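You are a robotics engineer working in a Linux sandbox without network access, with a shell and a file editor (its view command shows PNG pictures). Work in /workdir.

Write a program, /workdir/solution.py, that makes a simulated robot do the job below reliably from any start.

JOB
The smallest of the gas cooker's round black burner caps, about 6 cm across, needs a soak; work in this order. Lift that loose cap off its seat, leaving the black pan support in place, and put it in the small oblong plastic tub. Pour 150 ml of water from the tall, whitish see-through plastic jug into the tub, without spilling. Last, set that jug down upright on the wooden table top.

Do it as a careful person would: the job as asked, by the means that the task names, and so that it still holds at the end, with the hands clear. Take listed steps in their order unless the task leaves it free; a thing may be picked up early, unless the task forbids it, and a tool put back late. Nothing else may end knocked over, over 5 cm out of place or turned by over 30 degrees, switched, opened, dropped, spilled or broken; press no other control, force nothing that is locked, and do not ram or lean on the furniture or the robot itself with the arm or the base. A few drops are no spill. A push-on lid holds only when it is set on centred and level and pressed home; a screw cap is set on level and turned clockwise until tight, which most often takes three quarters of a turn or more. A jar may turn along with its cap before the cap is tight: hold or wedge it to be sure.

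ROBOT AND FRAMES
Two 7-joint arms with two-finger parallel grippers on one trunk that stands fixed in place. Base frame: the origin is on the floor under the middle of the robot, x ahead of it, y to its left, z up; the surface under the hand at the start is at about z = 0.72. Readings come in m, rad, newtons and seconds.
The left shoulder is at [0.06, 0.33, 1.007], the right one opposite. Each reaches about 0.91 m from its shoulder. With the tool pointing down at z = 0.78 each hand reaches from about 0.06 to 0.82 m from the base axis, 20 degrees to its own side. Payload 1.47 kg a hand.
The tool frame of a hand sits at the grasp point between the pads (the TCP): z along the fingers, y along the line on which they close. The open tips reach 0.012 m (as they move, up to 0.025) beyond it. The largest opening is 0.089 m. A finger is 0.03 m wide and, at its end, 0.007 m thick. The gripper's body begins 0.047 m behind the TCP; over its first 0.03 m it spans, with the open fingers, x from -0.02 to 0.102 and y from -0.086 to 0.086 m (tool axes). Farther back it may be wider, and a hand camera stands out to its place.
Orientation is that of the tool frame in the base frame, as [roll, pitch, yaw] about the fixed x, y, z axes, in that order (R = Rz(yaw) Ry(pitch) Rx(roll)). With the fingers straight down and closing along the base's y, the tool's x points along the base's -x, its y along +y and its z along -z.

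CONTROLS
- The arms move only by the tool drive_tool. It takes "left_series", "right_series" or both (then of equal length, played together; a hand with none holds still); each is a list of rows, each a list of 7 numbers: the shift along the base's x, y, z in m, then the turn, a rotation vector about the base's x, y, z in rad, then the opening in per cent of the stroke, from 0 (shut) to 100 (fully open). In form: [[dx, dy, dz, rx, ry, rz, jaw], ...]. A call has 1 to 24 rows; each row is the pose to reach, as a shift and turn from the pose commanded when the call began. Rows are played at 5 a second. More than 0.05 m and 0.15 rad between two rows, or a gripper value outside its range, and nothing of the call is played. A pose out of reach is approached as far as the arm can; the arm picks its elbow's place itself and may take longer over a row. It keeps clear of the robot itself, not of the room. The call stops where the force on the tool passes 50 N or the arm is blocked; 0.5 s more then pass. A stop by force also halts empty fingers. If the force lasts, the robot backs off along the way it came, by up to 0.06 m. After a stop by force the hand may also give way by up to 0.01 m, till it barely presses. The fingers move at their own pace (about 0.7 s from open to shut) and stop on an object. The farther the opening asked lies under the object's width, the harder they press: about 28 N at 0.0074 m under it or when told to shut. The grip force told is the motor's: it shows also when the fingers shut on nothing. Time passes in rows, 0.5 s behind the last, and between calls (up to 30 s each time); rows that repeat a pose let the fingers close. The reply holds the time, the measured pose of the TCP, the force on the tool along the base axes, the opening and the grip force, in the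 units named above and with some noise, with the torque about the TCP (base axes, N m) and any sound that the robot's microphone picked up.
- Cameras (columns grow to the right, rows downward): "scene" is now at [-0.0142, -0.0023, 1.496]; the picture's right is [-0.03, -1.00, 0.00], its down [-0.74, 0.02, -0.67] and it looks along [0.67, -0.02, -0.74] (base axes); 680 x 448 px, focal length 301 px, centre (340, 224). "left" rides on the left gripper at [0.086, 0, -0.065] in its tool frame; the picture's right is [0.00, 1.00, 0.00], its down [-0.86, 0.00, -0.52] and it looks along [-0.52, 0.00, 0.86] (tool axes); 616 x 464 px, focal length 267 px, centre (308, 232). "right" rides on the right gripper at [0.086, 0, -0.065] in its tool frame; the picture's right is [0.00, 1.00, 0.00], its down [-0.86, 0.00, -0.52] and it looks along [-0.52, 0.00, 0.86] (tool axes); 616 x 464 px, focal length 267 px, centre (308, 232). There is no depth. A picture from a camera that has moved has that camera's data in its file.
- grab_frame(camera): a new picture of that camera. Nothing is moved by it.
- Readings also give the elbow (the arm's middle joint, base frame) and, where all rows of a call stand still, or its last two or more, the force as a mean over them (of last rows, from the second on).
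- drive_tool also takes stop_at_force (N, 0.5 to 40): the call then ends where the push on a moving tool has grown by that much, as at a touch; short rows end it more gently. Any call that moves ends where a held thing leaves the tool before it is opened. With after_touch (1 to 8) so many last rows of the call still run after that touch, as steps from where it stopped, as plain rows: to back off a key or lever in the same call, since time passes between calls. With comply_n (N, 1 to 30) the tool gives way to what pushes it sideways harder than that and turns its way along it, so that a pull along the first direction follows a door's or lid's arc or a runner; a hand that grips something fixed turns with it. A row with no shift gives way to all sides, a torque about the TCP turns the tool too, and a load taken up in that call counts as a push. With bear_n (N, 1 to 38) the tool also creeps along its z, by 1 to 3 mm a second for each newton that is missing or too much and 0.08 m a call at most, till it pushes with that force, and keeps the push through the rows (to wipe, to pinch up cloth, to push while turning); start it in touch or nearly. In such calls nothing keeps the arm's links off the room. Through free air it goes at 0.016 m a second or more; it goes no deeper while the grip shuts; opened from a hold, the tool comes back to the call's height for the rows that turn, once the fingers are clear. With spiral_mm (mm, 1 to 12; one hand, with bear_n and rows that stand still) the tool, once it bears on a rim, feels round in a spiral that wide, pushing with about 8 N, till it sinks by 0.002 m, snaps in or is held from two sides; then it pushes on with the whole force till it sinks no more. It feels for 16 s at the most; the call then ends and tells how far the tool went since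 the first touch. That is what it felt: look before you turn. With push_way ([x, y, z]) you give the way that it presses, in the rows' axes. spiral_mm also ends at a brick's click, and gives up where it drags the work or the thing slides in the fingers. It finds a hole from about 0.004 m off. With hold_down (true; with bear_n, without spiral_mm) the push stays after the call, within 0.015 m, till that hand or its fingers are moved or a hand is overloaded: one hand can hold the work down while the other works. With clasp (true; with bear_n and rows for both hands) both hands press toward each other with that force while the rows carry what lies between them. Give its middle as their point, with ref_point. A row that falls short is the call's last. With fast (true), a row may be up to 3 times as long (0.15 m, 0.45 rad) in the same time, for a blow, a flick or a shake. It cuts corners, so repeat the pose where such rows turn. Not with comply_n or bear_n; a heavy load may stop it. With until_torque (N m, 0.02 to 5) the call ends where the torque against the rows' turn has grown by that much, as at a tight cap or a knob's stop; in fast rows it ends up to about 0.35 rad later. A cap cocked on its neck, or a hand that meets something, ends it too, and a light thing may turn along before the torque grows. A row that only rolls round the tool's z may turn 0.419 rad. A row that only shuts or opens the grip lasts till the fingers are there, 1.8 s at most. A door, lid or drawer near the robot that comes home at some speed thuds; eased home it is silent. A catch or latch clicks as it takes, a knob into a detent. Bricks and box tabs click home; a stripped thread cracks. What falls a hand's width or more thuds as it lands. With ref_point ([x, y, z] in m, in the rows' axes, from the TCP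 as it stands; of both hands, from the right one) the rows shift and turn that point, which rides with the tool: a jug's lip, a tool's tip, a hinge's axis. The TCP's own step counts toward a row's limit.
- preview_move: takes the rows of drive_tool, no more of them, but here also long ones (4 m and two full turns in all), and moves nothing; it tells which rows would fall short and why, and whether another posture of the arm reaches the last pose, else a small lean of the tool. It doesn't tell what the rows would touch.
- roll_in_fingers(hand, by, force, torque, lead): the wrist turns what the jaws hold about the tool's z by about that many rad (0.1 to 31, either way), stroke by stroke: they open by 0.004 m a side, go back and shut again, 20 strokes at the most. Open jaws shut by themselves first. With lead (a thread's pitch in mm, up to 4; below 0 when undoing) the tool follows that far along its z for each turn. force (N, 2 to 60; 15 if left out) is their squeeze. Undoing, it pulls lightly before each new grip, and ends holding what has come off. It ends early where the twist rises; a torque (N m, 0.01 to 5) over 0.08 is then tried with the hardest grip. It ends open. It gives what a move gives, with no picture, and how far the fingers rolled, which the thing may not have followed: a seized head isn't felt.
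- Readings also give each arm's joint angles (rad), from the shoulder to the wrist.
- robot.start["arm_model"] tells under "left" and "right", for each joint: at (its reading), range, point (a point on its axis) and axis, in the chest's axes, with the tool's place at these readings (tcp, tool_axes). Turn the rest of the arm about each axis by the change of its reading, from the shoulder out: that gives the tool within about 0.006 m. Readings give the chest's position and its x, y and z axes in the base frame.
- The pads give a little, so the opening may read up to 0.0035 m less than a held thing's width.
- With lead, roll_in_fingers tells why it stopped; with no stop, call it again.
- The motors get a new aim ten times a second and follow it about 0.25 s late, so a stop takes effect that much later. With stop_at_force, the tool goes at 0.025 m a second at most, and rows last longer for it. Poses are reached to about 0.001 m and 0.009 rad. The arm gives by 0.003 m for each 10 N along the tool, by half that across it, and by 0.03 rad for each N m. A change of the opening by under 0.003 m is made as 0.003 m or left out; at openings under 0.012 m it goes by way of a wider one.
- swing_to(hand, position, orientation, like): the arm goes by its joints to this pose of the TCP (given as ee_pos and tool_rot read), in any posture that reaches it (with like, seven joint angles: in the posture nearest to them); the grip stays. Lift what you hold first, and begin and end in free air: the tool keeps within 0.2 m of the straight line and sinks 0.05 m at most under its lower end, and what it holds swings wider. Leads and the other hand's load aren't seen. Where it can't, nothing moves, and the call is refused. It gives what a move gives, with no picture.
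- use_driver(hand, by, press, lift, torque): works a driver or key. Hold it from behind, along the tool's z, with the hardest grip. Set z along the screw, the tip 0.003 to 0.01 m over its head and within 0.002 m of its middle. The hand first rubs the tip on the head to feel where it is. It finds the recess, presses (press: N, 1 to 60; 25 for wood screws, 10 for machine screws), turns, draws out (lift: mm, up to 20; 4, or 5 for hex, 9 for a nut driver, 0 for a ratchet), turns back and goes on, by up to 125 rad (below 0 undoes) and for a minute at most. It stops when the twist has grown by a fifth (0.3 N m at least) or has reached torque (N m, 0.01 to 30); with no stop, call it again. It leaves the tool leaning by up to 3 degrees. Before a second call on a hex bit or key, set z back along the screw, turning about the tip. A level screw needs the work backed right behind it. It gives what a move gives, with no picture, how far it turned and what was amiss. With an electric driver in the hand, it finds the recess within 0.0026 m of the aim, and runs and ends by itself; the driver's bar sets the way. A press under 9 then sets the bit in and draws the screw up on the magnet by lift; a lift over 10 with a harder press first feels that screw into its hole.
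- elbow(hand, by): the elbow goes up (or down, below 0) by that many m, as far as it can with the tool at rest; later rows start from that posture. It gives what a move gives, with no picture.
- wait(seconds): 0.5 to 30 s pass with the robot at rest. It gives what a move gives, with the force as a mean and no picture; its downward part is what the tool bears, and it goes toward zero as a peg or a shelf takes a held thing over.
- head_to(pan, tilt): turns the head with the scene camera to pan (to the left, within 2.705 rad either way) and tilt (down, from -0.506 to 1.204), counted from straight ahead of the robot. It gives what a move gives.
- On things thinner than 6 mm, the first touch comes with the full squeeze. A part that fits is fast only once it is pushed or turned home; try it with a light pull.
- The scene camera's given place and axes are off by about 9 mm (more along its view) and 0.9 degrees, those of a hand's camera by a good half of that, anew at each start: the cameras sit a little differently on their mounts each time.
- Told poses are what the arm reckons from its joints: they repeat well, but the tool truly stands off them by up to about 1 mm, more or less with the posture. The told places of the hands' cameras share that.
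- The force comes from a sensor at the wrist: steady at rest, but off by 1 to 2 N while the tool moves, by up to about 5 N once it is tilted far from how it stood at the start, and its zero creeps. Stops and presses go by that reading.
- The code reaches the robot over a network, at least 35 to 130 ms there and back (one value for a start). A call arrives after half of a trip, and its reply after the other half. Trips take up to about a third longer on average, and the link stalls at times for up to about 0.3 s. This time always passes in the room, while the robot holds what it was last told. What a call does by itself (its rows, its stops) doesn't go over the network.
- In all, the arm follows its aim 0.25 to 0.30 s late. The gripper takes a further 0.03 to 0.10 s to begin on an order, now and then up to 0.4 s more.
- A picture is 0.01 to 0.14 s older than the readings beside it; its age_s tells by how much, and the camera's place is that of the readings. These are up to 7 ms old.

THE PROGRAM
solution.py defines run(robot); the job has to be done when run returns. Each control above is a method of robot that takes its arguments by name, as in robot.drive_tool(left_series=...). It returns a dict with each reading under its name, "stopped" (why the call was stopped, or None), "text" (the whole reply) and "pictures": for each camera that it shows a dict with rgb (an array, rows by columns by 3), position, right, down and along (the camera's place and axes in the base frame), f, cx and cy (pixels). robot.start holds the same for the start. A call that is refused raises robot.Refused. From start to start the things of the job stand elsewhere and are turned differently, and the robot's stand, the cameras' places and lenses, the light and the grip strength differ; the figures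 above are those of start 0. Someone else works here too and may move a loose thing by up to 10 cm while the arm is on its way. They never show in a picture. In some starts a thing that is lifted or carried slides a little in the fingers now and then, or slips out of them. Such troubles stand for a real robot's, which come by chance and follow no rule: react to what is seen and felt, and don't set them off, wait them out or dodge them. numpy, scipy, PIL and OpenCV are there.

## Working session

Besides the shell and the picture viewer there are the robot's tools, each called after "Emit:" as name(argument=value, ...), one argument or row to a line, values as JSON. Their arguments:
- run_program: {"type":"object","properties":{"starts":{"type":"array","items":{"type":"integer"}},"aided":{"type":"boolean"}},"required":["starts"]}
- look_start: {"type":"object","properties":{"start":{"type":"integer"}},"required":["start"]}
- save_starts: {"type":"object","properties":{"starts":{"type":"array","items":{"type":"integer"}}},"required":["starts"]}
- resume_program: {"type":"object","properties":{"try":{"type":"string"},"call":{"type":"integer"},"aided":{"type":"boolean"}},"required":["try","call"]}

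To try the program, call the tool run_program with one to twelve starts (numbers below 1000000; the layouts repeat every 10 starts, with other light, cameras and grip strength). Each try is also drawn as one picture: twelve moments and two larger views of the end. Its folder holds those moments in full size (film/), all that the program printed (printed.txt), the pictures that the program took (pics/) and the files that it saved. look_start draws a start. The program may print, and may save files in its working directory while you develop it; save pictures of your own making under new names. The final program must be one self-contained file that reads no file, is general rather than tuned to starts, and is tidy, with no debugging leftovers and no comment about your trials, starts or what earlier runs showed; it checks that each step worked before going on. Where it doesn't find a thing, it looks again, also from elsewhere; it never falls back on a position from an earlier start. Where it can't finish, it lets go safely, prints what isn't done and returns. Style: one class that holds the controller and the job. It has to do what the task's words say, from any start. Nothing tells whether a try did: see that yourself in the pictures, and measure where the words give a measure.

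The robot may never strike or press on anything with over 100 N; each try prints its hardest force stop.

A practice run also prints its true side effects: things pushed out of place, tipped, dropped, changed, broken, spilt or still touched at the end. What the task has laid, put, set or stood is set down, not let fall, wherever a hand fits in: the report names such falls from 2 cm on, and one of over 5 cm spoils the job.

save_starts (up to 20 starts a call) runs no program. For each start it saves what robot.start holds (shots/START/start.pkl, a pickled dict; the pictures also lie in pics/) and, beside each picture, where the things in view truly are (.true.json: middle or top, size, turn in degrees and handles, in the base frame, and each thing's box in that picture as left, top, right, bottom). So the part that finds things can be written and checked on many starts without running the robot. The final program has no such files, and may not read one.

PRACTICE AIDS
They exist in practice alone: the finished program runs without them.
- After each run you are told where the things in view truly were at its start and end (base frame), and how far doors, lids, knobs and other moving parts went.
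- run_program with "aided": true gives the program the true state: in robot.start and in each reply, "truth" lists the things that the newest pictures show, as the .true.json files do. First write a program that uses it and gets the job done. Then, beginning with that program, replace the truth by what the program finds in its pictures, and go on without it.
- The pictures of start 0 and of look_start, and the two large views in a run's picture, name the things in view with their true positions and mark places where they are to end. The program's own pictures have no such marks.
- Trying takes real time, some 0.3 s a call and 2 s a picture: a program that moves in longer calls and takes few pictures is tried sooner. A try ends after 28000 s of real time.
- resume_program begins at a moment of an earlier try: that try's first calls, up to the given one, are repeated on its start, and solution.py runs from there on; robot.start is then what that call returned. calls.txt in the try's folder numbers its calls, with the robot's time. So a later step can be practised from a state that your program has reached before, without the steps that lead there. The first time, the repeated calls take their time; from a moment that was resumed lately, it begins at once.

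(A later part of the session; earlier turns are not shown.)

```bash
cd /workdir; cp dev/core.py dev/core_v018.py; wc -l dev/core.py; sed -n 1,420p dev/core.py
```

```text
1298 dev/core.py
"""Puts the cooker's smallest burner cap in the tub, pours 150 ml on it and stands the jug on the table.

Things are located by fitting their known shapes to the edges in the pictures. The water is measured
by its line inside the jug, before and after each pour; the wrist's force sensor is the cross-check.
Lengths are in m, angles in rad, volumes in ml, and poses are 4 x 4 matrices in the base frame.
"""
from contextlib import suppress

import cv2
import numpy as np
from scipy.spatial.transform import Rotation

UP = np.array([0.0, 0.0, 1.0])


# ---------------------------------------------------------------------------------------- geometry

def wrap(angle, period=2 * np.pi):
    return (angle + period / 2) % period - period / 2


def turn(vector):
    return Rotation.from_rotvec(np.array(vector, float)).as_matrix()


def turn_of(axes):
    return Rotation.from_matrix(axes).as_rotvec()


def pose(place=(0, 0, 0), axes=np.eye(3)):
    m = np.eye(4)
    m[:3, :3], m[:3, 3] = axes, place
    return m


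def upright(place, yaw=0.0, tilt=0.0):
    """The pose of a thing that faces along yaw and is tipped forward by tilt."""
    return pose(place, turn([0, 0, yaw]) @ turn([0, tilt, 0]))


def yaw_of(m):
    return float(np.arctan2(-m[0, 1], m[1, 1]))


def tilt_of(m):
    return float(np.arctan2(-m[2, 0], m[2, 2]))


def raised(m, by):
    return pose(by * UP) @ m


def at_height(m, z):
    return raised(m, z - m[2, 3])


def apart(a, b):
    """The level distance between two poses."""
    return float(np.linalg.norm(a[:2, 3] - b[:2, 3]))


def moved(m, points):
    return np.asarray(points, float) @ m[:3, :3].T + m[:3, 3]


def between(a, b, step, angle):
    """Poses that lead from a to b in steps no longer than those given."""
    shift, spin = b[:3, 3] - a[:3, 3], turn_of(b[:3, :3] @ a[:3, :3].T)
    n = int(max(np.linalg.norm(shift) / step, np.linalg.norm(spin) / angle)) + 1
    return [pose(a[:3, 3] + shift * k / n, turn(spin * k / n) @ a[:3, :3]) for k in range(1, n + 1)]


def ring(radius, z, n=48):
    a = np.linspace(0, 2 * np.pi, n, endpoint=False)
    return np.c_[radius * np.cos(a), radius * np.sin(a), np.full(n, z)]


def rod(a, b, radius):
    ball = np.vstack([ring(radius, 0, 12), ring(0.7 * radius, 0.7 * radius, 6), ring(0.7 * radius, -0.7 * radius, 6)])
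    return np.vstack([ball + a, ball + b])


def box(xs, ys, zs):
    return np.stack(np.meshgrid(xs, ys, zs, indexing="ij"), -1).reshape(-1, 3).astype(float)


def grid(reach, step):
    return box(*(np.arange(-round(r / step), round(r / step) + 1) * step for r in reach))


def oblong(half_x, half_y, corner, z):
    arc = ring(corner, z, 24)
    return arc + np.sign(arc + [1e-9, 1e-9, 0]) * [half_x - corner, half_y - corner, 0]


# ------------------------------------------------------------------------------------------ shapes
# A shape is a list of convex parts, the colour channel in which it stands out, and whether it is
# lighter (1) or darker (-1) than its surroundings. Its origin is the middle of its underside.

JUG_TAPER = 0.0436


def jug_radius(z):
    return 0.05255 + JUG_TAPER * z


def jug_parts():
    """Body, spout (along x) and the handle, which is open at its lower end."""
    body = np.vstack([ring(0.0495, 0.002, 72)] + [ring(jug_radius(z), z, 72) for z in (0.006, 0.212)])
    spout = np.vstack([box([0.081], [-0.002, 0.002], [0.212]), box([0.046], [-0.041, 0.041], [0.212]),
                       [[0.0605, 0, 0.186]]])
    outer = [(-0.1049, 0.0528), (-0.1087, 0.168), (-0.1067, 0.1785), (-0.101, 0.187), (-0.0925, 0.1925),
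             (-0.0824, 0.1948), (-0.058, 0.1948)]
    inner = [(-0.0945, 0.0528), (-0.0982, 0.168), (-0.097, 0.174), (-0.0935, 0.1795), (-0.0885, 0.183),
             (-0.0824, 0.1845), (-0.058, 0.1845)]
    cuts = [np.vstack([box([x], [-0.00875, 0.00875], [z]) for x, z in pair]) for pair in zip(outer, inner)]
    return [body, spout] + [np.vstack(pair) for pair in zip(cuts, cuts[1:])]


def finger_advance(opening):
    """How much farther the fingers reach than when they are wide open."""
    return float(np.sqrt(0.055 ** 2 - (opening / 2 - 0.009) ** 2) - 0.042)


def finger_boxes(opening, sizes):
    """Boxes on both fingers in the tool frame, each given by half width, span from the pad, span in z."""
    return [box([-x, x], side * (opening / 2 + np.array(ys)), np.array(zs) + finger_advance(opening))
            for side in (-1, 1) for x, ys, zs in sizes]


FINGER = [(0.01355, (0, 0.0009), (-0.026, 0.0115)), (0.016, (0.0009, 0.00715), (-0.028, 0.0108)),
          (0.00765, (0.0009, 0.0143), (-0.028, 0.0018))]
FINGER_WITH_LINKS = [(0.0175, (-0.001, 0.0105), (-0.05, 0.0135)), (0.017, (0, 0.019), (-0.06, -0.025)),
                     (0.013, (0.005, 0.058), (-0.07, -0.046))]
HAND_OUTLINE = np.vstack([oblong(0.04, 0.086, 0.02, 0), box([0.07, 0.105], [-0.025, 0.025], [0])])

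CAP_RADIUS, TUB_HEIGHT, TUB_FLOOR = 0.0322, 0.042, 0.003
CAP = dict(parts=[np.vstack([ring(CAP_RADIUS, 0.002), ring(CAP_RADIUS - 0.001, 0.008), ring(0.017, 0.011)])],
           name="cap", channel="red", polarity=-1)
TUB = dict(parts=[np.vstack([oblong(0.0606, 0.088, 0.0236, TUB_HEIGHT), oblong(0.0606, 0.088, 0.0236, 0.040),
                             oblong(0.045, 0.071, 0.0166, 0.001)])], name="tub", channel="blue", polarity=1)
JUG = dict(parts=jug_parts(), name="jug", channel="blue", polarity=1)
JUG_BODY, JUG_HANDLE = dict(JUG, parts=JUG["parts"][:1]), dict(JUG, parts=JUG["parts"][2:])
JUG_SKIN = np.vstack([ring(jug_radius(z), z, 24) for z in np.linspace(0, 0.212, 22)] + JUG["parts"][1:])
JUG_LIP = np.array([0.081, 0.0, 0.212])
HANDLE_WIDTH = 0.0156               # as the shut fingers read it
JUG_CREST = (0.0567, 0.190)         # x and z of the ridge that the water crosses into the spout
HANDLE_GRIP = pose([-0.102, 0.008, 0.153], np.array([[0, -1, 0], [0, 0, -1], [1, 0, 0]]))

# The pan support, measured from the small burner's seat: four prongs, and a frame with a rounded corner.
PRONGS = [((-0.051, -0.012), (-0.095, -0.012)), ((0.051, -0.012), (0.137, -0.012)),
          ((0, 0.04), (0, 0.123)), ((0, -0.063), (0, -0.113))]
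FRAME = [(-0.095, 0.123), (-0.095, -0.014), (-0.088, -0.051), (-0.069, -0.082), (-0.036, -0.105), (0, -0.113),
         (0.137, -0.113), (0.137, 0.123)]
BARS = np.array([[(*a, 0.019), (*b, 0.019)] for a, b in PRONGS]
                + [[(*a, 0), (*b, 0)] for a, b in zip(FRAME, FRAME[1:] + FRAME[:1])])
BAR_RADIUS = 0.005
KNOB_TIPS, COOKER_SIDES = -0.148, (-0.13, 0.39)     # the cooker's outline, along x and y from the same seat
SUPPORT = dict(parts=[rod(a, b, BAR_RADIUS) for a, b in BARS], name="pan support", channel="red", polarity=-1)


def toward_roomy_gap(x, y):
    """The next place on the way round the burner, under the prongs, to where fingers fit beside the cap."""
    bearing = (np.arctan2(y, x) + 0.2) % (2 * np.pi) - 0.2
    bearing += np.clip(2.31 - bearing, -0.7, 0.7)
    return 0.074 * np.array([np.cos(bearing), np.sin(bearing), 0])


def water(tilt, x, z):
    """What the tipped jug holds when the surface passes through its point (x, 0, z)."""
    layers = np.arange(0.0031, 0.212, 0.0002)
    radius = jug_radius(layers) - 0.002
    edge = np.clip((x + (layers - z) / np.tan(max(tilt, 0.005))) / radius, -1, 1)
    return float((radius ** 2 * (np.arccos(edge) - edge * np.sqrt(1 - edge ** 2))).sum() * 0.0002 * 1e6)


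TILTS = np.radians(np.arange(5.0, 90.0, 0.5))
CAPACITIES = np.array([water(tilt, *JUG_CREST) for tilt in TILTS])


def capacity(tilt):
    return float(np.interp(tilt, TILTS, CAPACITIES))


def brim_tilt(volume):
    """The tilt at which this much water is about to run out."""
    return float(np.interp(-volume, -CAPACITIES, TILTS))


# ------------------------------------------------------------------------------------------ vision

def camera_pose(picture):
    axes = np.column_stack([picture[k] for k in ("right", "down", "along")])
    return pose(picture["position"], Rotation.from_matrix(axes).as_matrix())


def project(view, points):
    q = (np.asarray(points, float) - view["pose"][:3, 3]) @ view["pose"][:3, :3]
    return q[..., :2] / np.maximum(q[..., 2:], 1e-3) * view["f"] + view["centre"]


def sample(image, uv):
    """The picture at the pixels uv, an array of rows by columns by 2; zero outside it."""
    return cv2.remap(image, np.clip(uv, -9, 9999).astype(np.float32), None, cv2.INTER_LINEAR)


def paint(view, image, points, value):
    """Fills what the hull of the points covers in the picture."""
    if ((points - view["pose"][:3, 3]) @ view["pose"][:3, 2]).max() > 0:
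        hull = cv2.convexHull(np.clip(project(view, points), -5000, 5000).astype(np.int32))
        cv2.fillConvexPoly(image, hull, value)


def outline(view, shape, at, spacing):
    """Points on the silhouette of a shape, in its own frame, and their outward normals in the picture."""
    hulls = []
    for part in shape["parts"]:
        uv = project(view, moved(at, part))
        order = cv2.convexHull(uv.astype(np.float32), returnPoints=False)[:, 0]
        hulls.append((part[order], uv[order], np.roll(uv[order], -1, 0) - uv[order]))
    points, normals = [], []
    for k, (corners, _, sides) in enumerate(hulls):
        length = np.linalg.norm(sides, axis=1) + 1e-9
        ends = np.cumsum(length)
        along = np.linspace(0, ends[-1], int(min(ends[-1] / spacing, 1200)) + 4, endpoint=False)
        i = np.searchsorted(ends, along, side="right")
        share = ((along - ends[i]) / length[i] + 1)[:, None]
        p = corners[i] * (1 - share) + corners[(i + 1) % len(corners)] * share
        n = sides[i, ::-1] * [1, -1] / length[i, None]
        beyond = project(view, moved(at, p)) + n
        bare = np.ones(len(p), bool)
        for _, uv, edges in hulls[:k] + hulls[k + 1:]:
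            out = edges[:, ::-1] * [1, -1]
            bare &= (beyond @ out.T > (uv * out).sum(1)).any(1)
        points.append(p[bare])
        normals.append(n[bare])
    return np.vstack(points), np.vstack(normals)


def contrast(view, shape, at, shifts=np.zeros((1, 3)), gap=0.003):
    """For each shift of a shape: how well its outline parts light from dark, from -1 to 1."""
    pixels = max(1.5, gap * view["f"] / np.linalg.norm(at[:3, 3] - view["pose"][:3, 3]))
    p, n = outline(view, shape, at, 1.5 * pixels)
    uv = project(view, moved(at, p) + shifts[:, None])
    image = view[shape["channel"]]
    step = (sample(image, uv - pixels * n) - sample(image, uv + pixels * n)) * shape["polarity"]
    return (np.clip(step / 40, -1, 1) * sample(view["clear"], uv)).mean(1)


def search(view, shape, guesses, reach, step):
    """The pose with the best contrast on a grid round the guesses, the nearer of equals, and that contrast."""
    for shifts, gap in ((grid(reach, step), 0.7 * step), (grid(np.minimum(reach, step), step / 3), 0.35 * step)):
        scores = np.array([contrast(view, shape, at, shifts, gap) for at in guesses])
        i, k = np.unravel_index(np.argmax(scores - 0.2 * np.linalg.norm(shifts, axis=1)), scores.shape)
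        guesses = [pose(shifts[k]) @ guesses[i]]
    return guesses[0], float(scores[i, k])


def find_edges(image, uv, normals, reach, polarity):
    """The offset along each normal to the best edge within reach, and that edge's strength."""
    steps = np.arange(-reach - 1.0, reach + 1.01, 0.5)
    line = uv[:, None] + steps[:, None] * normals[:, None]
    tangent = (normals[:, ::-1] * [1, -1])[:, None]
    profile = sum(sample(image, line + k * tangent) for k in (-1.5, 0, 1.5)) / 3
    slope = (profile[:, :-2] - profile[:, 2:]) * polarity
    peak = (slope[:, 1:-1] >= slope[:, :-2]) & (slope[:, 1:-1] >= slope[:, 2:])
    merit = np.sqrt(np.maximum(slope[:, 1:-1], 0)) * peak * np.exp(-0.5 * (steps[2:-2] / reach) ** 2)
    k = merit.argmax(1) + 1
    a, b, c = (slope[np.arange(len(uv)), k + d] for d in (-1, 0, 1))
    fine = np.clip(0.5 * (a - c) / np.minimum(a - 2 * b + c, -1e-6), -0.5, 0.5)
    return steps[k + 1] + 0.5 * fine, np.where(merit.max(1) > 0, b, 0)


def fit(view, shape, guess, spread, pivot=(0, 0, 0), reach=8.0):
    """Moves a shape until its outline lies on edges. Gives its pose and the share that does.

    spread tells how far the guess may be off, along and about the shape's axes through the pivot.
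    """
    def placed(x):
        axes = turn(x[3:] * spread[3:])
        return guess @ pose(x[:3] * spread[:3] + pivot - axes @ pivot, axes)

    x = np.zeros(6)
    for pixels in np.maximum(np.round(np.geomspace(reach, 1.5, 8)), 2):
        at = placed(x)
        p, n = outline(view, shape, at, 3.0)
        uv = project(view, moved(at, p))
        seen = sample(view["clear"], uv[None])[0] > 0.99
        if seen.sum() <= 10:
            return guess, 0.0
        p, n, uv = p[seen], n[seen], uv[seen]
        nudged = [project(view, moved(placed(x + 0.01 * e), p)) for e in np.eye(6)]
        rate = ((nudged - uv) * n).sum(2).T * 100
        offset, strength = find_edges(view[shape["channel"]], uv, n, pixels, shape["polarity"])
        trust = np.clip((strength - 1.5) / 6, 0, 1) / (0.5 * pixels) ** 2
        step = np.zeros(6)
        for scale in (1.0, 0.6, 0.4, 0.3, 0.3):
            weight = trust / (1 + ((offset - rate @ step) / (scale * pixels)) ** 2) ** 2
            step = np.linalg.solve(rate.T @ (rate * weight[:, None]) + np.eye(6), rate.T @ (weight * offset) - x)
        x += step
    on_edge = (np.abs(offset - rate @ step) < 1.0) & (strength > 3)
    return placed(x), float(on_edge.mean() * min(max(seen.mean() / 0.25, seen.sum() / 100), 1))


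def best_fit(view, shape, guesses, *arguments, **options):
    return max((fit(view, shape, guess, *arguments, **options) for guess in guesses), key=lambda result: result[1])


def water_in_view(view, jug, least, most):
    """The water in the jug, within the limits, by the thin dark line where it meets the far wall; or None.

    The white wall is often overexposed, so the darkest colour channel is used.
    """
    levels, inset, up = np.arange(-0.02, 0.16, 0.0002)[:, None], 0.0043, jug[2, :3]
    away = (jug[:3, 3] - view["pose"][:3, 3]) @ jug[:3, :3]
    angles = np.arctan2(away[1], away[0]) + np.linspace(-0.7, 1.4, 81)
    slope = -(up[0] * np.cos(angles) + up[1] * np.sin(angles)) / up[2]
    z = (levels + (jug_radius(0) - inset) * slope) / (1 - JUG_TAPER * slope)
    radius = jug_radius(z) - inset
    uv = project(view, moved(jug, np.stack([radius * np.cos(angles), radius * np.sin(angles), z], -1)))
    grey = view["rgb"].min(2)
    strip = sample(grey, uv)
    wall = cv2.erode(np.float32(grey > 0.8 * np.percentile(strip, 80)), np.ones((9, 9), np.uint8), borderValue=0)
    clear = (cv2.erode(sample(wall, uv), np.ones((21, 1), np.uint8)) > 0.99) & (z > 0.005)
    dip = cv2.GaussianBlur(strip, (1, 41), 8) - cv2.GaussianBlur(strip, (1, 11), 2)
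    score = (np.clip(dip, -1, 3) * clear).sum(1) / np.maximum(clear.sum(1), 30)
    volumes = np.array([water(np.arccos(up[2]), 0.0, level) for level in levels[:, 0]])
    score[(volumes < least) | (volumes > most)] = 0
    return float(volumes[score.argmax()]) if score.max() > 0.4 else None


# ----------------------------------------------------------------------------------------- the job

TABLE = 0.72                        # nominal heights; wherever it matters, the hands go by touch
HOB, SEAT, FRAME_TOP, PRONG_TOP = TABLE + np.array([0.086, 0.105, 0.111, 0.13])
HEAD = (0.1, 0.92)                  # pan and tilt that show the whole worktop
WORKTOP = np.array([0.5, 0.15, 0.0])
SCENE_DOUBT = np.array([0.03, 0.03, 0.03, 0.02, 0.02, 0.15])    # how far off a pose may seem to that camera
CELL = 0.005
CELLS = box(np.arange(0.1, 0.8, CELL), np.arange(-0.6, 0.9, CELL), [TABLE]).reshape(140, 300, 3)

HANDS = ("left", "right")
SHOULDER = {"left": np.array([0.06, 0.33, 1.007]), "right": np.array([0.06, -0.33, 1.007])}
REACH_DOWN = 0.705                  # from the shoulder, with the tool pointing straight down
ALL_ROUND = np.radians(np.arange(-180, 180, 10))
FINGERS_DOWN = np.diag([1.0, -1.0, -1.0])
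CAP_YAW = -np.pi / 4                # the fingers close between the prongs, the hand's flat side to the jug
ASIDE = upright([0.46, 0.50, 0.87], 0.2, 0.15)  # where the jug waits while the right hand works near it
PARK = {"left": ASIDE @ HANDLE_GRIP, "right": pose([0.36, -0.36, 1.03], turn([0, 0, -np.pi / 2]) @ FINGERS_DOWN)}
PARK_POSTURE = {"left": [0.95, -1.1, -1.7, 2.05, 0.35, 1.6, -1.7], "right": [-0.3, -0.6, 0.15, 2.4, 0.1, 1.35, 1.35]}
OPEN, ROUND_CAP, CLOSE_TO_CAP, ROUND_HANDLE, SHUT = 100.0, 92.0, 83.0, 35.0, 0.0
STROKE = 0.0889

WANTED = 150.0
CARRY_TILT, READ_TILT = np.radians([8.0, 35.0])
FLOW_TIME = 2.7                     # s in which the water above the crest falls to 1 / e
EMPTY_JUG = 175.0                   # its weight in ml of water


class CapSoaker:
    """The controller and the job."""

    def __init__(self, robot):
        self.robot = robot
        self.state = robot.start
        self.troubles = (RuntimeError, robot.Refused)
        self.jaw = {"left": OPEN, "right": OPEN}
        pictures = robot.start["pictures"]
        self.told_mount = {hand: np.linalg.inv(self.tool(hand)) @ camera_pose(pictures[hand]) for hand in HANDS}
        self.mount = dict(self.told_mount, scene=np.eye(4))
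        self.brightest = {hand: self.view(hand, pictures[hand])["red"] for hand in HANDS}
        self.tub = self.jug = self.cap = None
        self.burner = None          # the cap's seat, turned like the pan support
        self.room_map = None        # over the table's cells: the signed distance to what is not bare wood
        self.table_red = None       # over the same cells: how light they were at first
        self.cap_hand = None        # the hand that holds the cap
        self.cap_fell = False       # whether it has just slipped out of that hand
        self.slid_from = []         # the places from which the fingertips have tried to slide it
        self.jug_in_hand = None     # the jug's pose in the left tool's frame while it is held
        self.unladen = None         # the left wrist's reading without it
        self.volume = None          # what the jug held at the last reading
        self.expected = None        # what it should hold now, by the flow law
        self.tare = None            # what the wrist bears besides the water during a reading
        self.tipped = False         # whether the jug has yet been tipped far enough to pour
        self.poured = 0.0
        self.crest_error = 0.0      # rad by which the jug pours later than its shape suggests

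    def run(self):
        steps = [("looking over the table", self.survey),
                 ("putting the cap in the tub", self.cap_into_tub),
                 ("pouring 150 ml into the tub", self.pour),
                 ("standing the jug on the table", self.finish)]
        for k, (name, step) in enumerate(steps):
            if not self.attempt(name, step):
                for release in (self.put_cap_down, self.stand_jug, self.clear_view):
                    self.attempt("letting go", release, tries=3)
                print("Not done: " + "; ".join(name for name, _ in steps[k:]) + ".")
                return
        print(f"Done: the cap soaks in {self.poured:.0f} ml and the jug stands on the table.")

    def attempt(self, name, step, tries=15):
        """Runs a step until it works. Each step begins by looking at how things stand."""
        for _ in range(tries):
            try:
                step()
                return True
            except self.troubles as trouble:
                print(f"Trouble in {name}: {trouble}")
        return False

    # ------------------------------------------------------------------------------------ moving

    def call(self, control, **arguments):
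        self.state = getattr(self.robot, control)(**arguments)
        return self.state

    def tool(self, hand):
        axes = Rotation.from_euler("xyz", self.state[hand + "_tool_rot"]).as_matrix()
        return pose(self.state[hand + "_ee_pos"], axes)
```

```bash
cd /workdir; sed -n 420,860p dev/core.py
```

```text
    def opening(self, hand):
        return float(np.clip(self.state[hand + "_opening"], 0, STROKE))

    def load(self):
        """The weight on the left hand at rest, in ml of water, including the sensor's offset."""
        return -self.call("wait", seconds=1.5)["left_mean force"][2] * 1000 / 9.81

    def rows(self, hand, start, poses):
        return [[*map(float, m[:3, 3] - start[:3, 3]), *map(float, turn_of(m[:3, :3] @ start[:3, :3].T)),
                 self.jaw[hand]] for m in poses]

    def play(self, hand, poses, **options):
        """Drives through poses, one a row. Gives the reason if the arm was stopped."""
        start = self.tool(hand)
        size = int(np.ceil(len(poses) / np.ceil(len(poses) / 18)))
        for k in range(0, len(poses), size):
            part = poses[k:k + size]
            if self.call("drive_tool", **{hand + "_series": self.rows(hand, start, part)}, **options)["stopped"]:
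                return self.state["stopped"]
            start = part[-1]
        return None

    def path(self, hand, targets, step, angle):
        poses = [self.tool(hand)]
        for target in targets:
            poses += between(poses[-1], target, step, angle)
        return poses[1:]

    def move(self, hand, *targets, step=0.04, angle=0.13):
        """Goes through free air by way of the targets, and checks that the last one was reached."""
        for _ in range(2):
            stopped = self.play(hand, self.path(hand, targets, step, angle) + [targets[-1]])
            if stopped:
                raise RuntimeError(f"the {hand} arm was stopped: {stopped}")
            miss = np.linalg.inv(self.tool(hand)) @ targets[-1]
            if np.linalg.norm(miss[:3, 3]) < 0.006 and np.linalg.norm(turn_of(miss[:3, :3])) < 0.04:
                return
            targets = targets[-1:]
        raise RuntimeError(f"the {hand} hand fell short of its aim")

    def feel(self, hand, target, step=0.002, force=2.5):
        """Creeps toward a pose and tells whether something was touched on the way."""
        return self.play(hand, self.path(hand, [target], step, 0.02), stop_at_force=force) is not None

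    def grip(self, hand, jaw):
        self.jaw[hand] = jaw
        self.call("drive_tool", **{hand + "_series": [[0, 0, 0, 0, 0, 0, jaw]]})

    def roll_toward(self, hand, target):
        """Rolls the tool in place to face like the target, the way round that its last joint allows."""
        here = self.tool(hand)
        spin = Rotation.from_matrix(here[:3, :3].T @ target[:3, :3]).as_quat()
        joint = self.state[hand + "_joint angles"][6] * (1 if hand == "right" else -1)
        joint += wrap(self.bearing(hand, target) - self.bearing(hand, here))
        angle = wrap(2 * np.arctan2(spin[2], spin[3]))
        if abs(joint + angle) > 3.2:
            angle -= np.copysign(2 * np.pi, joint + angle)
        while abs(angle) > 0.3:
            part, here = np.clip(angle, -2.8, 2.8), self.tool(hand)
            stopped = self.play(hand, between(here, here @ pose(axes=turn([0, 0, part])), 1.0, 0.36))
            if stopped:
                raise RuntimeError(f"the {hand} wrist was stopped: {stopped}")
            angle -= part

    def reaches(self, hand, *targets):
        """Asks the arm whether it can go through these poses from where it is."""
        poses = self.path(hand, targets, 1.0, 1.0)
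        reply = self.robot.preview_move(**{hand + "_series": self.rows(hand, self.tool(hand), poses)})
        return "fall short" not in reply["text"]

    @staticmethod
    def bearing(hand, at):
        x, y, _ = at[:3, 3] - SHOULDER[hand]
        return float(np.arctan2(y, x))

    @staticmethod
    def stretch(hand, at):
        return apart(at, pose(SHOULDER[hand]))

    def from_above(self, hand, place, yaw):
        """The tool pose that points down at a place, leaning outward as little as the reach demands."""
        at = pose(place)
        lean = np.clip((self.stretch(hand, at) - REACH_DOWN) / 0.25, 0, 0.4)
        bearing = self.bearing(hand, at)
        leaning = turn(lean * np.array([np.sin(bearing), -np.cos(bearing), 0]))
        return pose(place, leaning @ turn([0, 0, yaw]) @ FINGERS_DOWN)

    def park(self, hand):
        """Takes an empty hand to where it hides nothing and its camera overlooks the table."""
        here, goal = self.tool(hand), PARK[hand]
        if np.allclose(here, goal, atol=0.02) and self.jaw[hand] == OPEN:
            return
        if here[2, 2] < -0.8:
            up = at_height(here, max(here[2, 3], SEAT + 0.07))
            back = pose([min(0.42 - up[0, 3], 0), 0, 0]) @ up
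            self.move(hand, up, back, pose([*goal[:2, 3], max(here[2, 3], goal[2, 3])], here[:3, :3]))
        else:
            self.move(hand, here @ pose([0, 0, -0.07]), goal)
        self.grip(hand, OPEN)
        orientation = Rotation.from_matrix(goal[:3, :3]).as_euler("xyz")
        self.call("swing_to", hand=hand, position=goal[:3, 3].tolist(), orientation=orientation.tolist(),
                  like=PARK_POSTURE[hand])

    # ----------------------------------------------------------------------------------- looking

    def view(self, camera, picture):
        rgb = cv2.GaussianBlur(np.asarray(picture["rgb"], np.float32), (0, 0), 0.7)
        clear = np.zeros(rgb.shape[:2], np.float32)
        clear[4:-4, 4:-4] = 1
        carrier = camera_pose(picture) if camera == "scene" else self.tool(camera)
        return dict(pose=carrier @ self.mount[camera], f=picture["f"],
                    centre=np.array([picture["cx"], picture["cy"]]) - 0.5,
                    rgb=rgb, red=rgb[..., 0].copy(), blue=rgb[..., 2].copy(), clear=clear)

    def picture(self, camera):
        return self.robot.grab_frame(camera=camera)["pictures"][camera]

    def look(self, camera):
        """A new view, in which the robot's own parts and what it holds are marked as hiding what lies behind."""
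        view, hiding = self.view(camera, self.picture(camera)), []
        for hand in HANDS:
            tool = self.tool(hand)
            if hand == camera:
                parts = finger_boxes(self.opening(hand), FINGER_WITH_LINKS) + [box([0, 0.03], [-0.09, 0.09], [-0.047])]
            else:
                parts = [box([-0.02, 0.03], [-0.07, 0.07], [-0.09, 0.01])]
                joints = [SHOULDER[hand], self.state[hand + "_elbow"], *moved(tool, [[0, 0, -0.27], [0, 0, -0.09]])]
                hiding += [rod(a, b, 0.06) for a, b in zip(joints, joints[1:])]
            hiding += [moved(tool, part) for part in parts + [ring(0.038, 0.011)] * (hand == self.cap_hand)]
        for points in hiding:
            paint(view, view["clear"], points, 0)
        return view

    def calibrate(self, hand):
        """Finds how a hand's camera sits on its mount from where it sees the open fingers.

        The brightest pixels of all its pictures so far show the fingers against a light background.
        """
        fingers = dict(parts=finger_boxes(self.opening(hand), FINGER), channel="red", polarity=-1)
        view, told = self.view(hand, self.picture(hand)), self.told_mount[hand]
        self.brightest[hand] = np.maximum(self.brightest[hand], view["red"])
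        view.update(pose=told, red=self.brightest[hand])
        guesses = [search(view, fingers, [pose(z * UP)], [0.022, 0.016, 0.004], 0.002)[0]
                   for z in np.linspace(-0.03, 0.03, 11)]
        spread = np.array([0.004] * 3 + [0.006] * 3)
        seen, share = best_fit(view, fingers, guesses, spread, told[:3, 3])
        if share < 0.5:
            self.move(hand, pose([0.04, 0, 0.03]) @ self.tool(hand) @ pose(axes=turn([0, 0, 0.4])))
            self.brightest[hand] = np.maximum(self.brightest[hand], self.view(hand, self.picture(hand))["red"])
            raise RuntimeError(f"the {hand} camera does not show the fingers clearly")
        self.mount[hand] = np.linalg.inv(seen) @ told

    def survey(self):
        """Clears the view, calibrates the cameras, and finds the tub, the bare table and the jug."""
        self.call("head_to", pan=HEAD[0], tilt=HEAD[1])
        for hand in HANDS:
            self.park(hand)
            self.calibrate(hand)
        self.mount["scene"] = np.eye(4)
        scene, rough = self.sight_tub()
        self.tub = self.refine_tub([self.look("left"), self.look("right")], rough, 0.09)
        if self.tub is None:
            raise RuntimeError("the hand cameras do not see the tub")
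        seeming = fit(scene, TUB, rough, SCENE_DOUBT, reach=6)[0]
        seen, known = moved(np.linalg.inv(scene["pose"]), [seeming[:3, 3], self.tub[:3, 3]])
        axes = turn(np.cross(seen, known) / (seen @ known))
        self.mount["scene"] = pose(known - axes @ seen, axes)
        self.map_table()
        self.jug = self.sight_jug()

    def overlook(self):
        self.call("head_to", pan=HEAD[0], tilt=HEAD[1])
        return self.look("scene")

    def sight(self, shape, guesses, reach):
        """Looks for a shape round the guesses with the scene camera, turning the head if need be."""
        for pan, tilt in ((None, None), (0.45, 0.85), (-0.25, 0.85), HEAD):
            if pan is not None:
                self.call("head_to", pan=pan, tilt=tilt)
            view, best, merit = self.look("scene"), None, 0.5
            for guess in guesses:
                near, _ = search(view, shape, [guess], [*reach, 0], 0.008 if shape is CAP else 0.012)
                found, share = fit(view, shape, near, SCENE_DOUBT, reach=6)
                sunk, ray = guess[2, 3] - found[2, 3], found[:3, 3] - view["pose"][:3, 3]
                score = share * contrast(view, shape, found)[0] - 3 * abs(sunk)
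                if score > merit:
                    best, merit = upright(found[:3, 3] + ray * sunk / ray[2], yaw_of(found)), score
            if best is not None:
                return view, best
        raise RuntimeError(f"the scene camera does not show the {shape['name']}")

    def sight_tub(self):
        return self.sight(TUB, [upright(WORKTOP + TABLE * UP, k * np.pi / 12) for k in range(12)], (0.33, 0.55))

    def refine_tub(self, views, guess, reach):
        """The tub's pose round a guess, or None. Of the views that agree with the clearest, near ones count most."""
        turned = [upright(guess[:3, 3], yaw_of(guess) + k * np.pi / 12) for k in range(-2, 3)]
        spread, found = np.array([0.01, 0.01, 0.005, 0.01, 0.01, 0.15]), []
        for view in views:
            near, _ = search(view, TUB, turned, [reach, reach, 0], 0.01)
            tub, share = best_fit(view, TUB, [near, guess], spread, reach=10)
            clarity, nearness = contrast(view, TUB, tub)[0], 1 / np.sum((tub - view["pose"])[:3, 3] ** 2)
            if share > 0.5 and (clarity > 0.3 or apart(tub, guess) < 0.015):
                found.append((clarity, nearness, at_height(tub, TABLE)))
        if not found:
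            return None
        best = max(found, key=lambda result: result[0])[2]
        weights, places = zip(*((nearness, tub[:3, 3]) for _, nearness, tub in found if apart(tub, best) < 0.025))
        return upright(np.average(places, 0, weights), yaw_of(best))

    def find_tub(self):
        """Looks for the tub anew and tells whether it still stands where it stood."""
        views = [self.look(camera) for camera in ("scene", self.cap_hand or "right")]
        if self.jug_in_hand is not None:
            for view in views:
                paint(view, view["clear"], moved(self.held_jug(), JUG["parts"][0]), 0)
        tub = self.refine_tub(views, self.tub, 0.13)
        if tub is None:
            tub = self.sight_tub()[1]
        still = apart(tub, self.tub) < 0.015 and abs(wrap(yaw_of(tub) - yaw_of(self.tub), np.pi)) < 0.12
        seen_from_near = apart(views[1]["pose"], tub) < 0.15
        if seen_from_near or not still:
            self.tub = tub
        return still

    def sight_jug(self):
        """The standing jug's rough pose. Its handle is taken to face the robot until a hand looks."""
        guesses = [pose(WORKTOP + z * UP) for z in (FRAME_TOP, TABLE)]
        return self.sight(JUG_BODY, guesses, (0.33, 0.55))[1]

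    def follow_jug(self):
        """Looks for the standing jug anew. While an arm hides it, the place where it was last seen holds."""
        if self.jug_in_hand is None:
            with suppress(RuntimeError):
                self.jug = self.sight_jug()

    def sight_cap(self):
        """The cap's rough pose. Once moved, it is a new dark patch on the table or else lies by its burner."""
        if self.burner is None:
            return self.sight(CAP, [at_height(self.jug, z) for z in (SEAT, TABLE)], (0.25, 0.25))[1]
        scene = self.overlook()
        uv = project(scene, CELLS)
        table = cv2.dilate(self.room_map, np.ones((17, 17), np.uint8)) > 0
        dark = table & (sample(scene["clear"], uv) > 0.5) & (sample(scene["red"], uv) < 0.55 * self.table_red)
        patch = cv2.GaussianBlur(np.float32(dark), (0, 0), 0.02 / CELL)
        cell = np.unravel_index(patch.argmax(), patch.shape)
        return pose([*CELLS[cell][:2], TABLE] if patch[cell] > 0.2 else self.burner[:3, 3])

    def map_table(self):
        """Marks the cells that have the colour of the wood in front of the robot, and those under the tub."""
        scene = self.overlook()
        uv = project(scene, CELLS)
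        self.table_red = sample(scene["red"] * scene["clear"], uv)
        colour = np.log(sample(cv2.medianBlur(scene["rgb"], 5), uv) + 8)
        clear = sample(scene["clear"], uv) > 0.5
        distance = np.linalg.norm(CELLS[..., :2] - self.tub[:2, 3], axis=-1)
        in_front = (np.abs(CELLS - [0.38, 0.15, TABLE]) < [0.12, 0.3, 1]).all(-1)
        tint = colour - np.median(colour[clear & in_front & (distance > 0.11)], 0)
        red, green, blue = np.moveaxis(tint, -1, 0)
        wood = clear & (np.abs(red - green) < 0.09) & (np.abs(blue - green) < 0.16) & (green > -0.6)
        under_tub = np.zeros_like(scene["clear"])
        paint(scene, under_tub, moved(self.tub, TUB["parts"][0] * [1.25, 1.2, 1]), 1)
        wood = cv2.medianBlur((wood | (sample(under_tub, uv) > 0.5)).astype(np.uint8), 5)
        wood[[0, -1]] = wood[:, [0, -1]] = 0
        wood = cv2.morphologyEx(wood, cv2.MORPH_OPEN, np.ones((9, 9), np.uint8))
        regions = cv2.connectedComponents(wood, connectivity=4)[1]
        table = regions == regions.flat[distance.argmin()]
        inside, outside = (cv2.distanceTransform(m.astype(np.uint8), cv2.DIST_L2, 5) for m in (table, ~table))
        self.room_map = (inside - outside) * CELL

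    def room(self, points):
        """The least distance from any of the points, seen from above, to what is not bare table."""
        return float(sample(self.room_map, (points[None, :, 1::-1] - CELLS[0, 0, 1::-1]) / CELL).min())

    def beyond_tub(self, points):
        """How far outside the tub's rim the points are, seen from above."""
        return (np.abs(moved(np.linalg.inv(self.tub), points)[..., :2]) - TUB["parts"][0].max(0)[:2]).max(-1)

    def bare_spot(self, near, radius):
        """The place on the table nearest to a wish with so much room, away from the job's loose things."""
        things = [(self.tub, 0.11)]
        if self.jug_in_hand is None:
            things.append((self.jug, 0.18))
        if self.cap is not None and self.cap_hand is None and not self.cap_over_tub():
            things.append((self.cap, 0.15))
        room = self.room_map
        for thing, margin in things:
            room = np.minimum(room, np.linalg.norm(CELLS[..., :2] - thing[:2, 3], axis=-1) - margin)
        cost = np.linalg.norm(CELLS[..., :2] - near, axis=-1) + 20 * np.maximum(radius - room, 0)
        cell = np.unravel_index(cost.argmin(), cost.shape)
        if room[cell] < 0.7 * radius:
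            raise RuntimeError("there is no free place on the table")
        return np.array([*CELLS[cell][:2], TABLE])

    # ----------------------------------------------------------------------------------- the cap

    def cap_into_tub(self):
        """Ends when the cap is seen in the tub. One that fell in is taken again and laid down properly."""
        for _ in range(3):
            if self.cap_hand and not self.holds_cap():
                self.cap_hand, self.cap_fell = None, True
            if self.cap_hand is None:
                self.clear_view()
                self.find_tub()
                if not self.cap_fell and self.cap_in_tub():
                    return
                self.cap, self.cap_fell = self.sight_cap(), False
                self.take_cap()
            self.deliver_cap()
        raise RuntimeError("the cap is not in the tub")

    def clear_view(self):
        self.park("right")
        if self.jug_in_hand is None:
            self.park("left")

    def holds_cap(self):
        return abs(self.opening(self.cap_hand) - 2 * CAP_RADIUS) < 0.008

    def cap_in_tub(self):
        """Whether the scene camera shows the cap on the tub's floor."""
        view = self.look("scene")
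        cap, score = search(view, CAP, [raised(self.tub, TUB_FLOOR)], [0.06, 0.06, 0], 0.006)
        x, y, _ = moved(np.linalg.inv(self.tub), cap[:3, 3])
        return score > 0.6 and abs(x) < 0.03 and abs(y) < 0.055

    def clear_jug_from(self, hand, poses, margin=0.025):
        """Lifts the jug aside, if the right hand would pass too near it on its way through the poses."""
        if hand == "right" and self.jug_in_hand is None:
            way = [m for a, b in zip(poses, poses[1:]) for m in between(a, b, 0.02, 0.3)]
            points = np.vstack([moved(m, HAND_OUTLINE) for m in way])[:, :2]
            body, handle = moved(self.jug, [[0, 0, 0], [-0.1, 0, 0]])[:, :2]
            if min(np.linalg.norm(points - body, axis=1).min() - 0.062,
                   np.linalg.norm(points - handle, axis=1).min() - 0.03) < margin:
                self.take_jug()
        if self.jug_in_hand is not None and apart(self.held_jug(), ASIDE) > 0.02:
            self.carry_jug(ASIDE)

    def take_cap(self):
        """Finds the cap from near, wherever it lies, grips it by its rim and lifts it clear of the cooker."""
        hand = "right"
        if self.on_table() and self.stretch("left", self.cap) < REACH_DOWN - 0.03 and apart(self.cap, self.jug) > 0.22:
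            if max(self.stretch("right", self.tub), self.stretch("right", self.cap)) > REACH_DOWN:
                hand = "left"
                self.put_jug_back()
                self.move(hand, self.from_above(hand, PARK[hand][:3, 3], -np.pi / 2))
        self.approach_cap(hand)
        for _ in range(20):
            before = self.cap
            self.hover(hand)
            self.refine_cap(self.look(hand), 0.05)
            if apart(self.cap, before) < 0.006:
                if self.grip_yaw(hand) is not None:
                    self.close_on_cap(hand)
                    return
                self.slide_cap(hand)
        raise RuntimeError("the fingers find no room round the cap")

    def on_table(self):
        return self.cap[2, 3] < HOB - 0.025

    def cap_over_tub(self):
        return self.beyond_tub(self.cap[:3, 3]) < 0

    def seated(self):
        return not self.on_table() and (self.burner is None or apart(self.cap, self.burner) < 0.012)

    def floor_height(self):
        """The height of what a dropped cap lies on."""
        return TABLE + TUB_FLOOR * self.cap_over_tub() if self.on_table() else HOB

    def cap_top(self):
        """The highest that the cap can reach, if it leans on something."""
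        return 2 * self.cap[2, 3] - self.floor_height() + 0.011

    def lies_flat(self):
        return self.cap[2, 3] < self.floor_height() + 0.007

    def bars_from(self, at):
        """How far off the z axis of a pose, along its x and y, the bars and the bare burner's edge are."""
        points = np.linspace(BARS[:, 0], BARS[:, 1], 60).reshape(-1, 3)
        if self.lies_flat():
            points = np.vstack([points, ring(0.022, 0)])
        return np.abs(moved(np.linalg.inv(at) @ self.burner, points)[:, :2])

    def yaw_among_bars(self):
        """The yaw with which the cap can be gripped and lifted without touching the pan support, or None."""
        def room(yaw):
            beyond = np.abs(self.bars_from(upright(self.cap[:3, 3], yaw)) - [0, 0.045]) - [0.016, 0.008]
            return np.linalg.norm(np.maximum(beyond, 0), axis=1).min() - BAR_RADIUS

        best = max(np.radians(np.arange(-120, 60, 3)), key=lambda a: min(room(a), 0.008) - 0.004 * abs(a - CAP_YAW))
        free = np.linalg.norm(self.bars_from(self.cap), axis=1).min() > CAP_RADIUS + BAR_RADIUS - 0.001
        return best if self.seated() or (free and room(best) > 0.002 and self.lies_flat()) else None

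    def yaw_on_table(self, hand):
        """The yaw with which the hand gets down to the cap clear of the tub and of other things, or None."""
        place, side = self.cap[:3, 3], -1 if self.cap_over_tub() else 1

        def cramp(yaw):
            fingers = moved(upright(place, yaw), box([-0.016, 0, 0.016], [-0.056, -0.04, 0.04, 0.056], [0]))
            return max(0.02 - (side * (self.beyond_tub(fingers) + 0.004)).min(), 0)

        best = self.roomy_yaw(hand, self.cap, ALL_ROUND, [5 * cramp(yaw) for yaw in ALL_ROUND])
        free = self.beyond_tub(place) > CAP_RADIUS + 0.004 and self.room(moved(upright(place, best), HAND_OUTLINE)) > 0
        return best if (free or self.cap_over_tub()) and cramp(best) < 0.006 and self.lies_flat() else None

    def grip_yaw(self, hand):
        if self.on_table():
            return self.yaw_on_table(hand)
        return CAP_YAW if self.burner is None else self.yaw_among_bars()

    def sliding_yaw(self, hand):
        return self.roomy_yaw(hand, self.cap, ALL_ROUND) if self.on_table() else CAP_YAW

    def grasp_pose(self, hand):
        """The tool pose at the cap's underside, turned for gripping it or, where that fails, for sliding it."""
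        yaw = self.grip_yaw(hand)
        return self.from_above(hand, self.cap[:3, 3], self.sliding_yaw(hand) if yaw is None else yaw)

    def approach_cap(self, hand):
        """Brings the hand over the cap from the robot's side, and looks at it and at the pan support."""
        over = raised(self.grasp_pose(hand), 0.07)
        first_look = pose([-0.015, -0.04 if hand == "right" else 0.02, 0.04]) @ over
        self.follow_jug()
        gate = pose([min(over[0, 3], self.jug[0, 3] - 0.23), first_look[1, 3], SEAT + 0.13], over[:3, :3])
        self.clear_jug_from(hand, [gate, first_look, over])
        self.roll_toward(hand, over)
        self.move(hand, gate, first_look)
        view = self.look(hand)
        self.refine_cap(view, 0.11)
        if self.burner is None and not self.on_table():
            turned = [upright(self.cap[:3, 3], yaw) for yaw in np.radians(np.arange(-45, 46, 3))]
            self.burner = search(view, SUPPORT, turned, [0, 0, 0], 0.004)[0]
            x, y, _ = np.moveaxis(moved(np.linalg.inv(self.burner), CELLS), -1, 0)
            off_cooker = np.max([KNOB_TIPS - x, COOKER_SIDES[0] - y, y - COOKER_SIDES[1]], 0)
            self.room_map = np.minimum(self.room_map, np.float32(off_cooker))

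    def refine_cap(self, view, reach):
        """Fits the cap in a hand camera's view. Once dropped, it may lie aslant or stand on its edge."""
```

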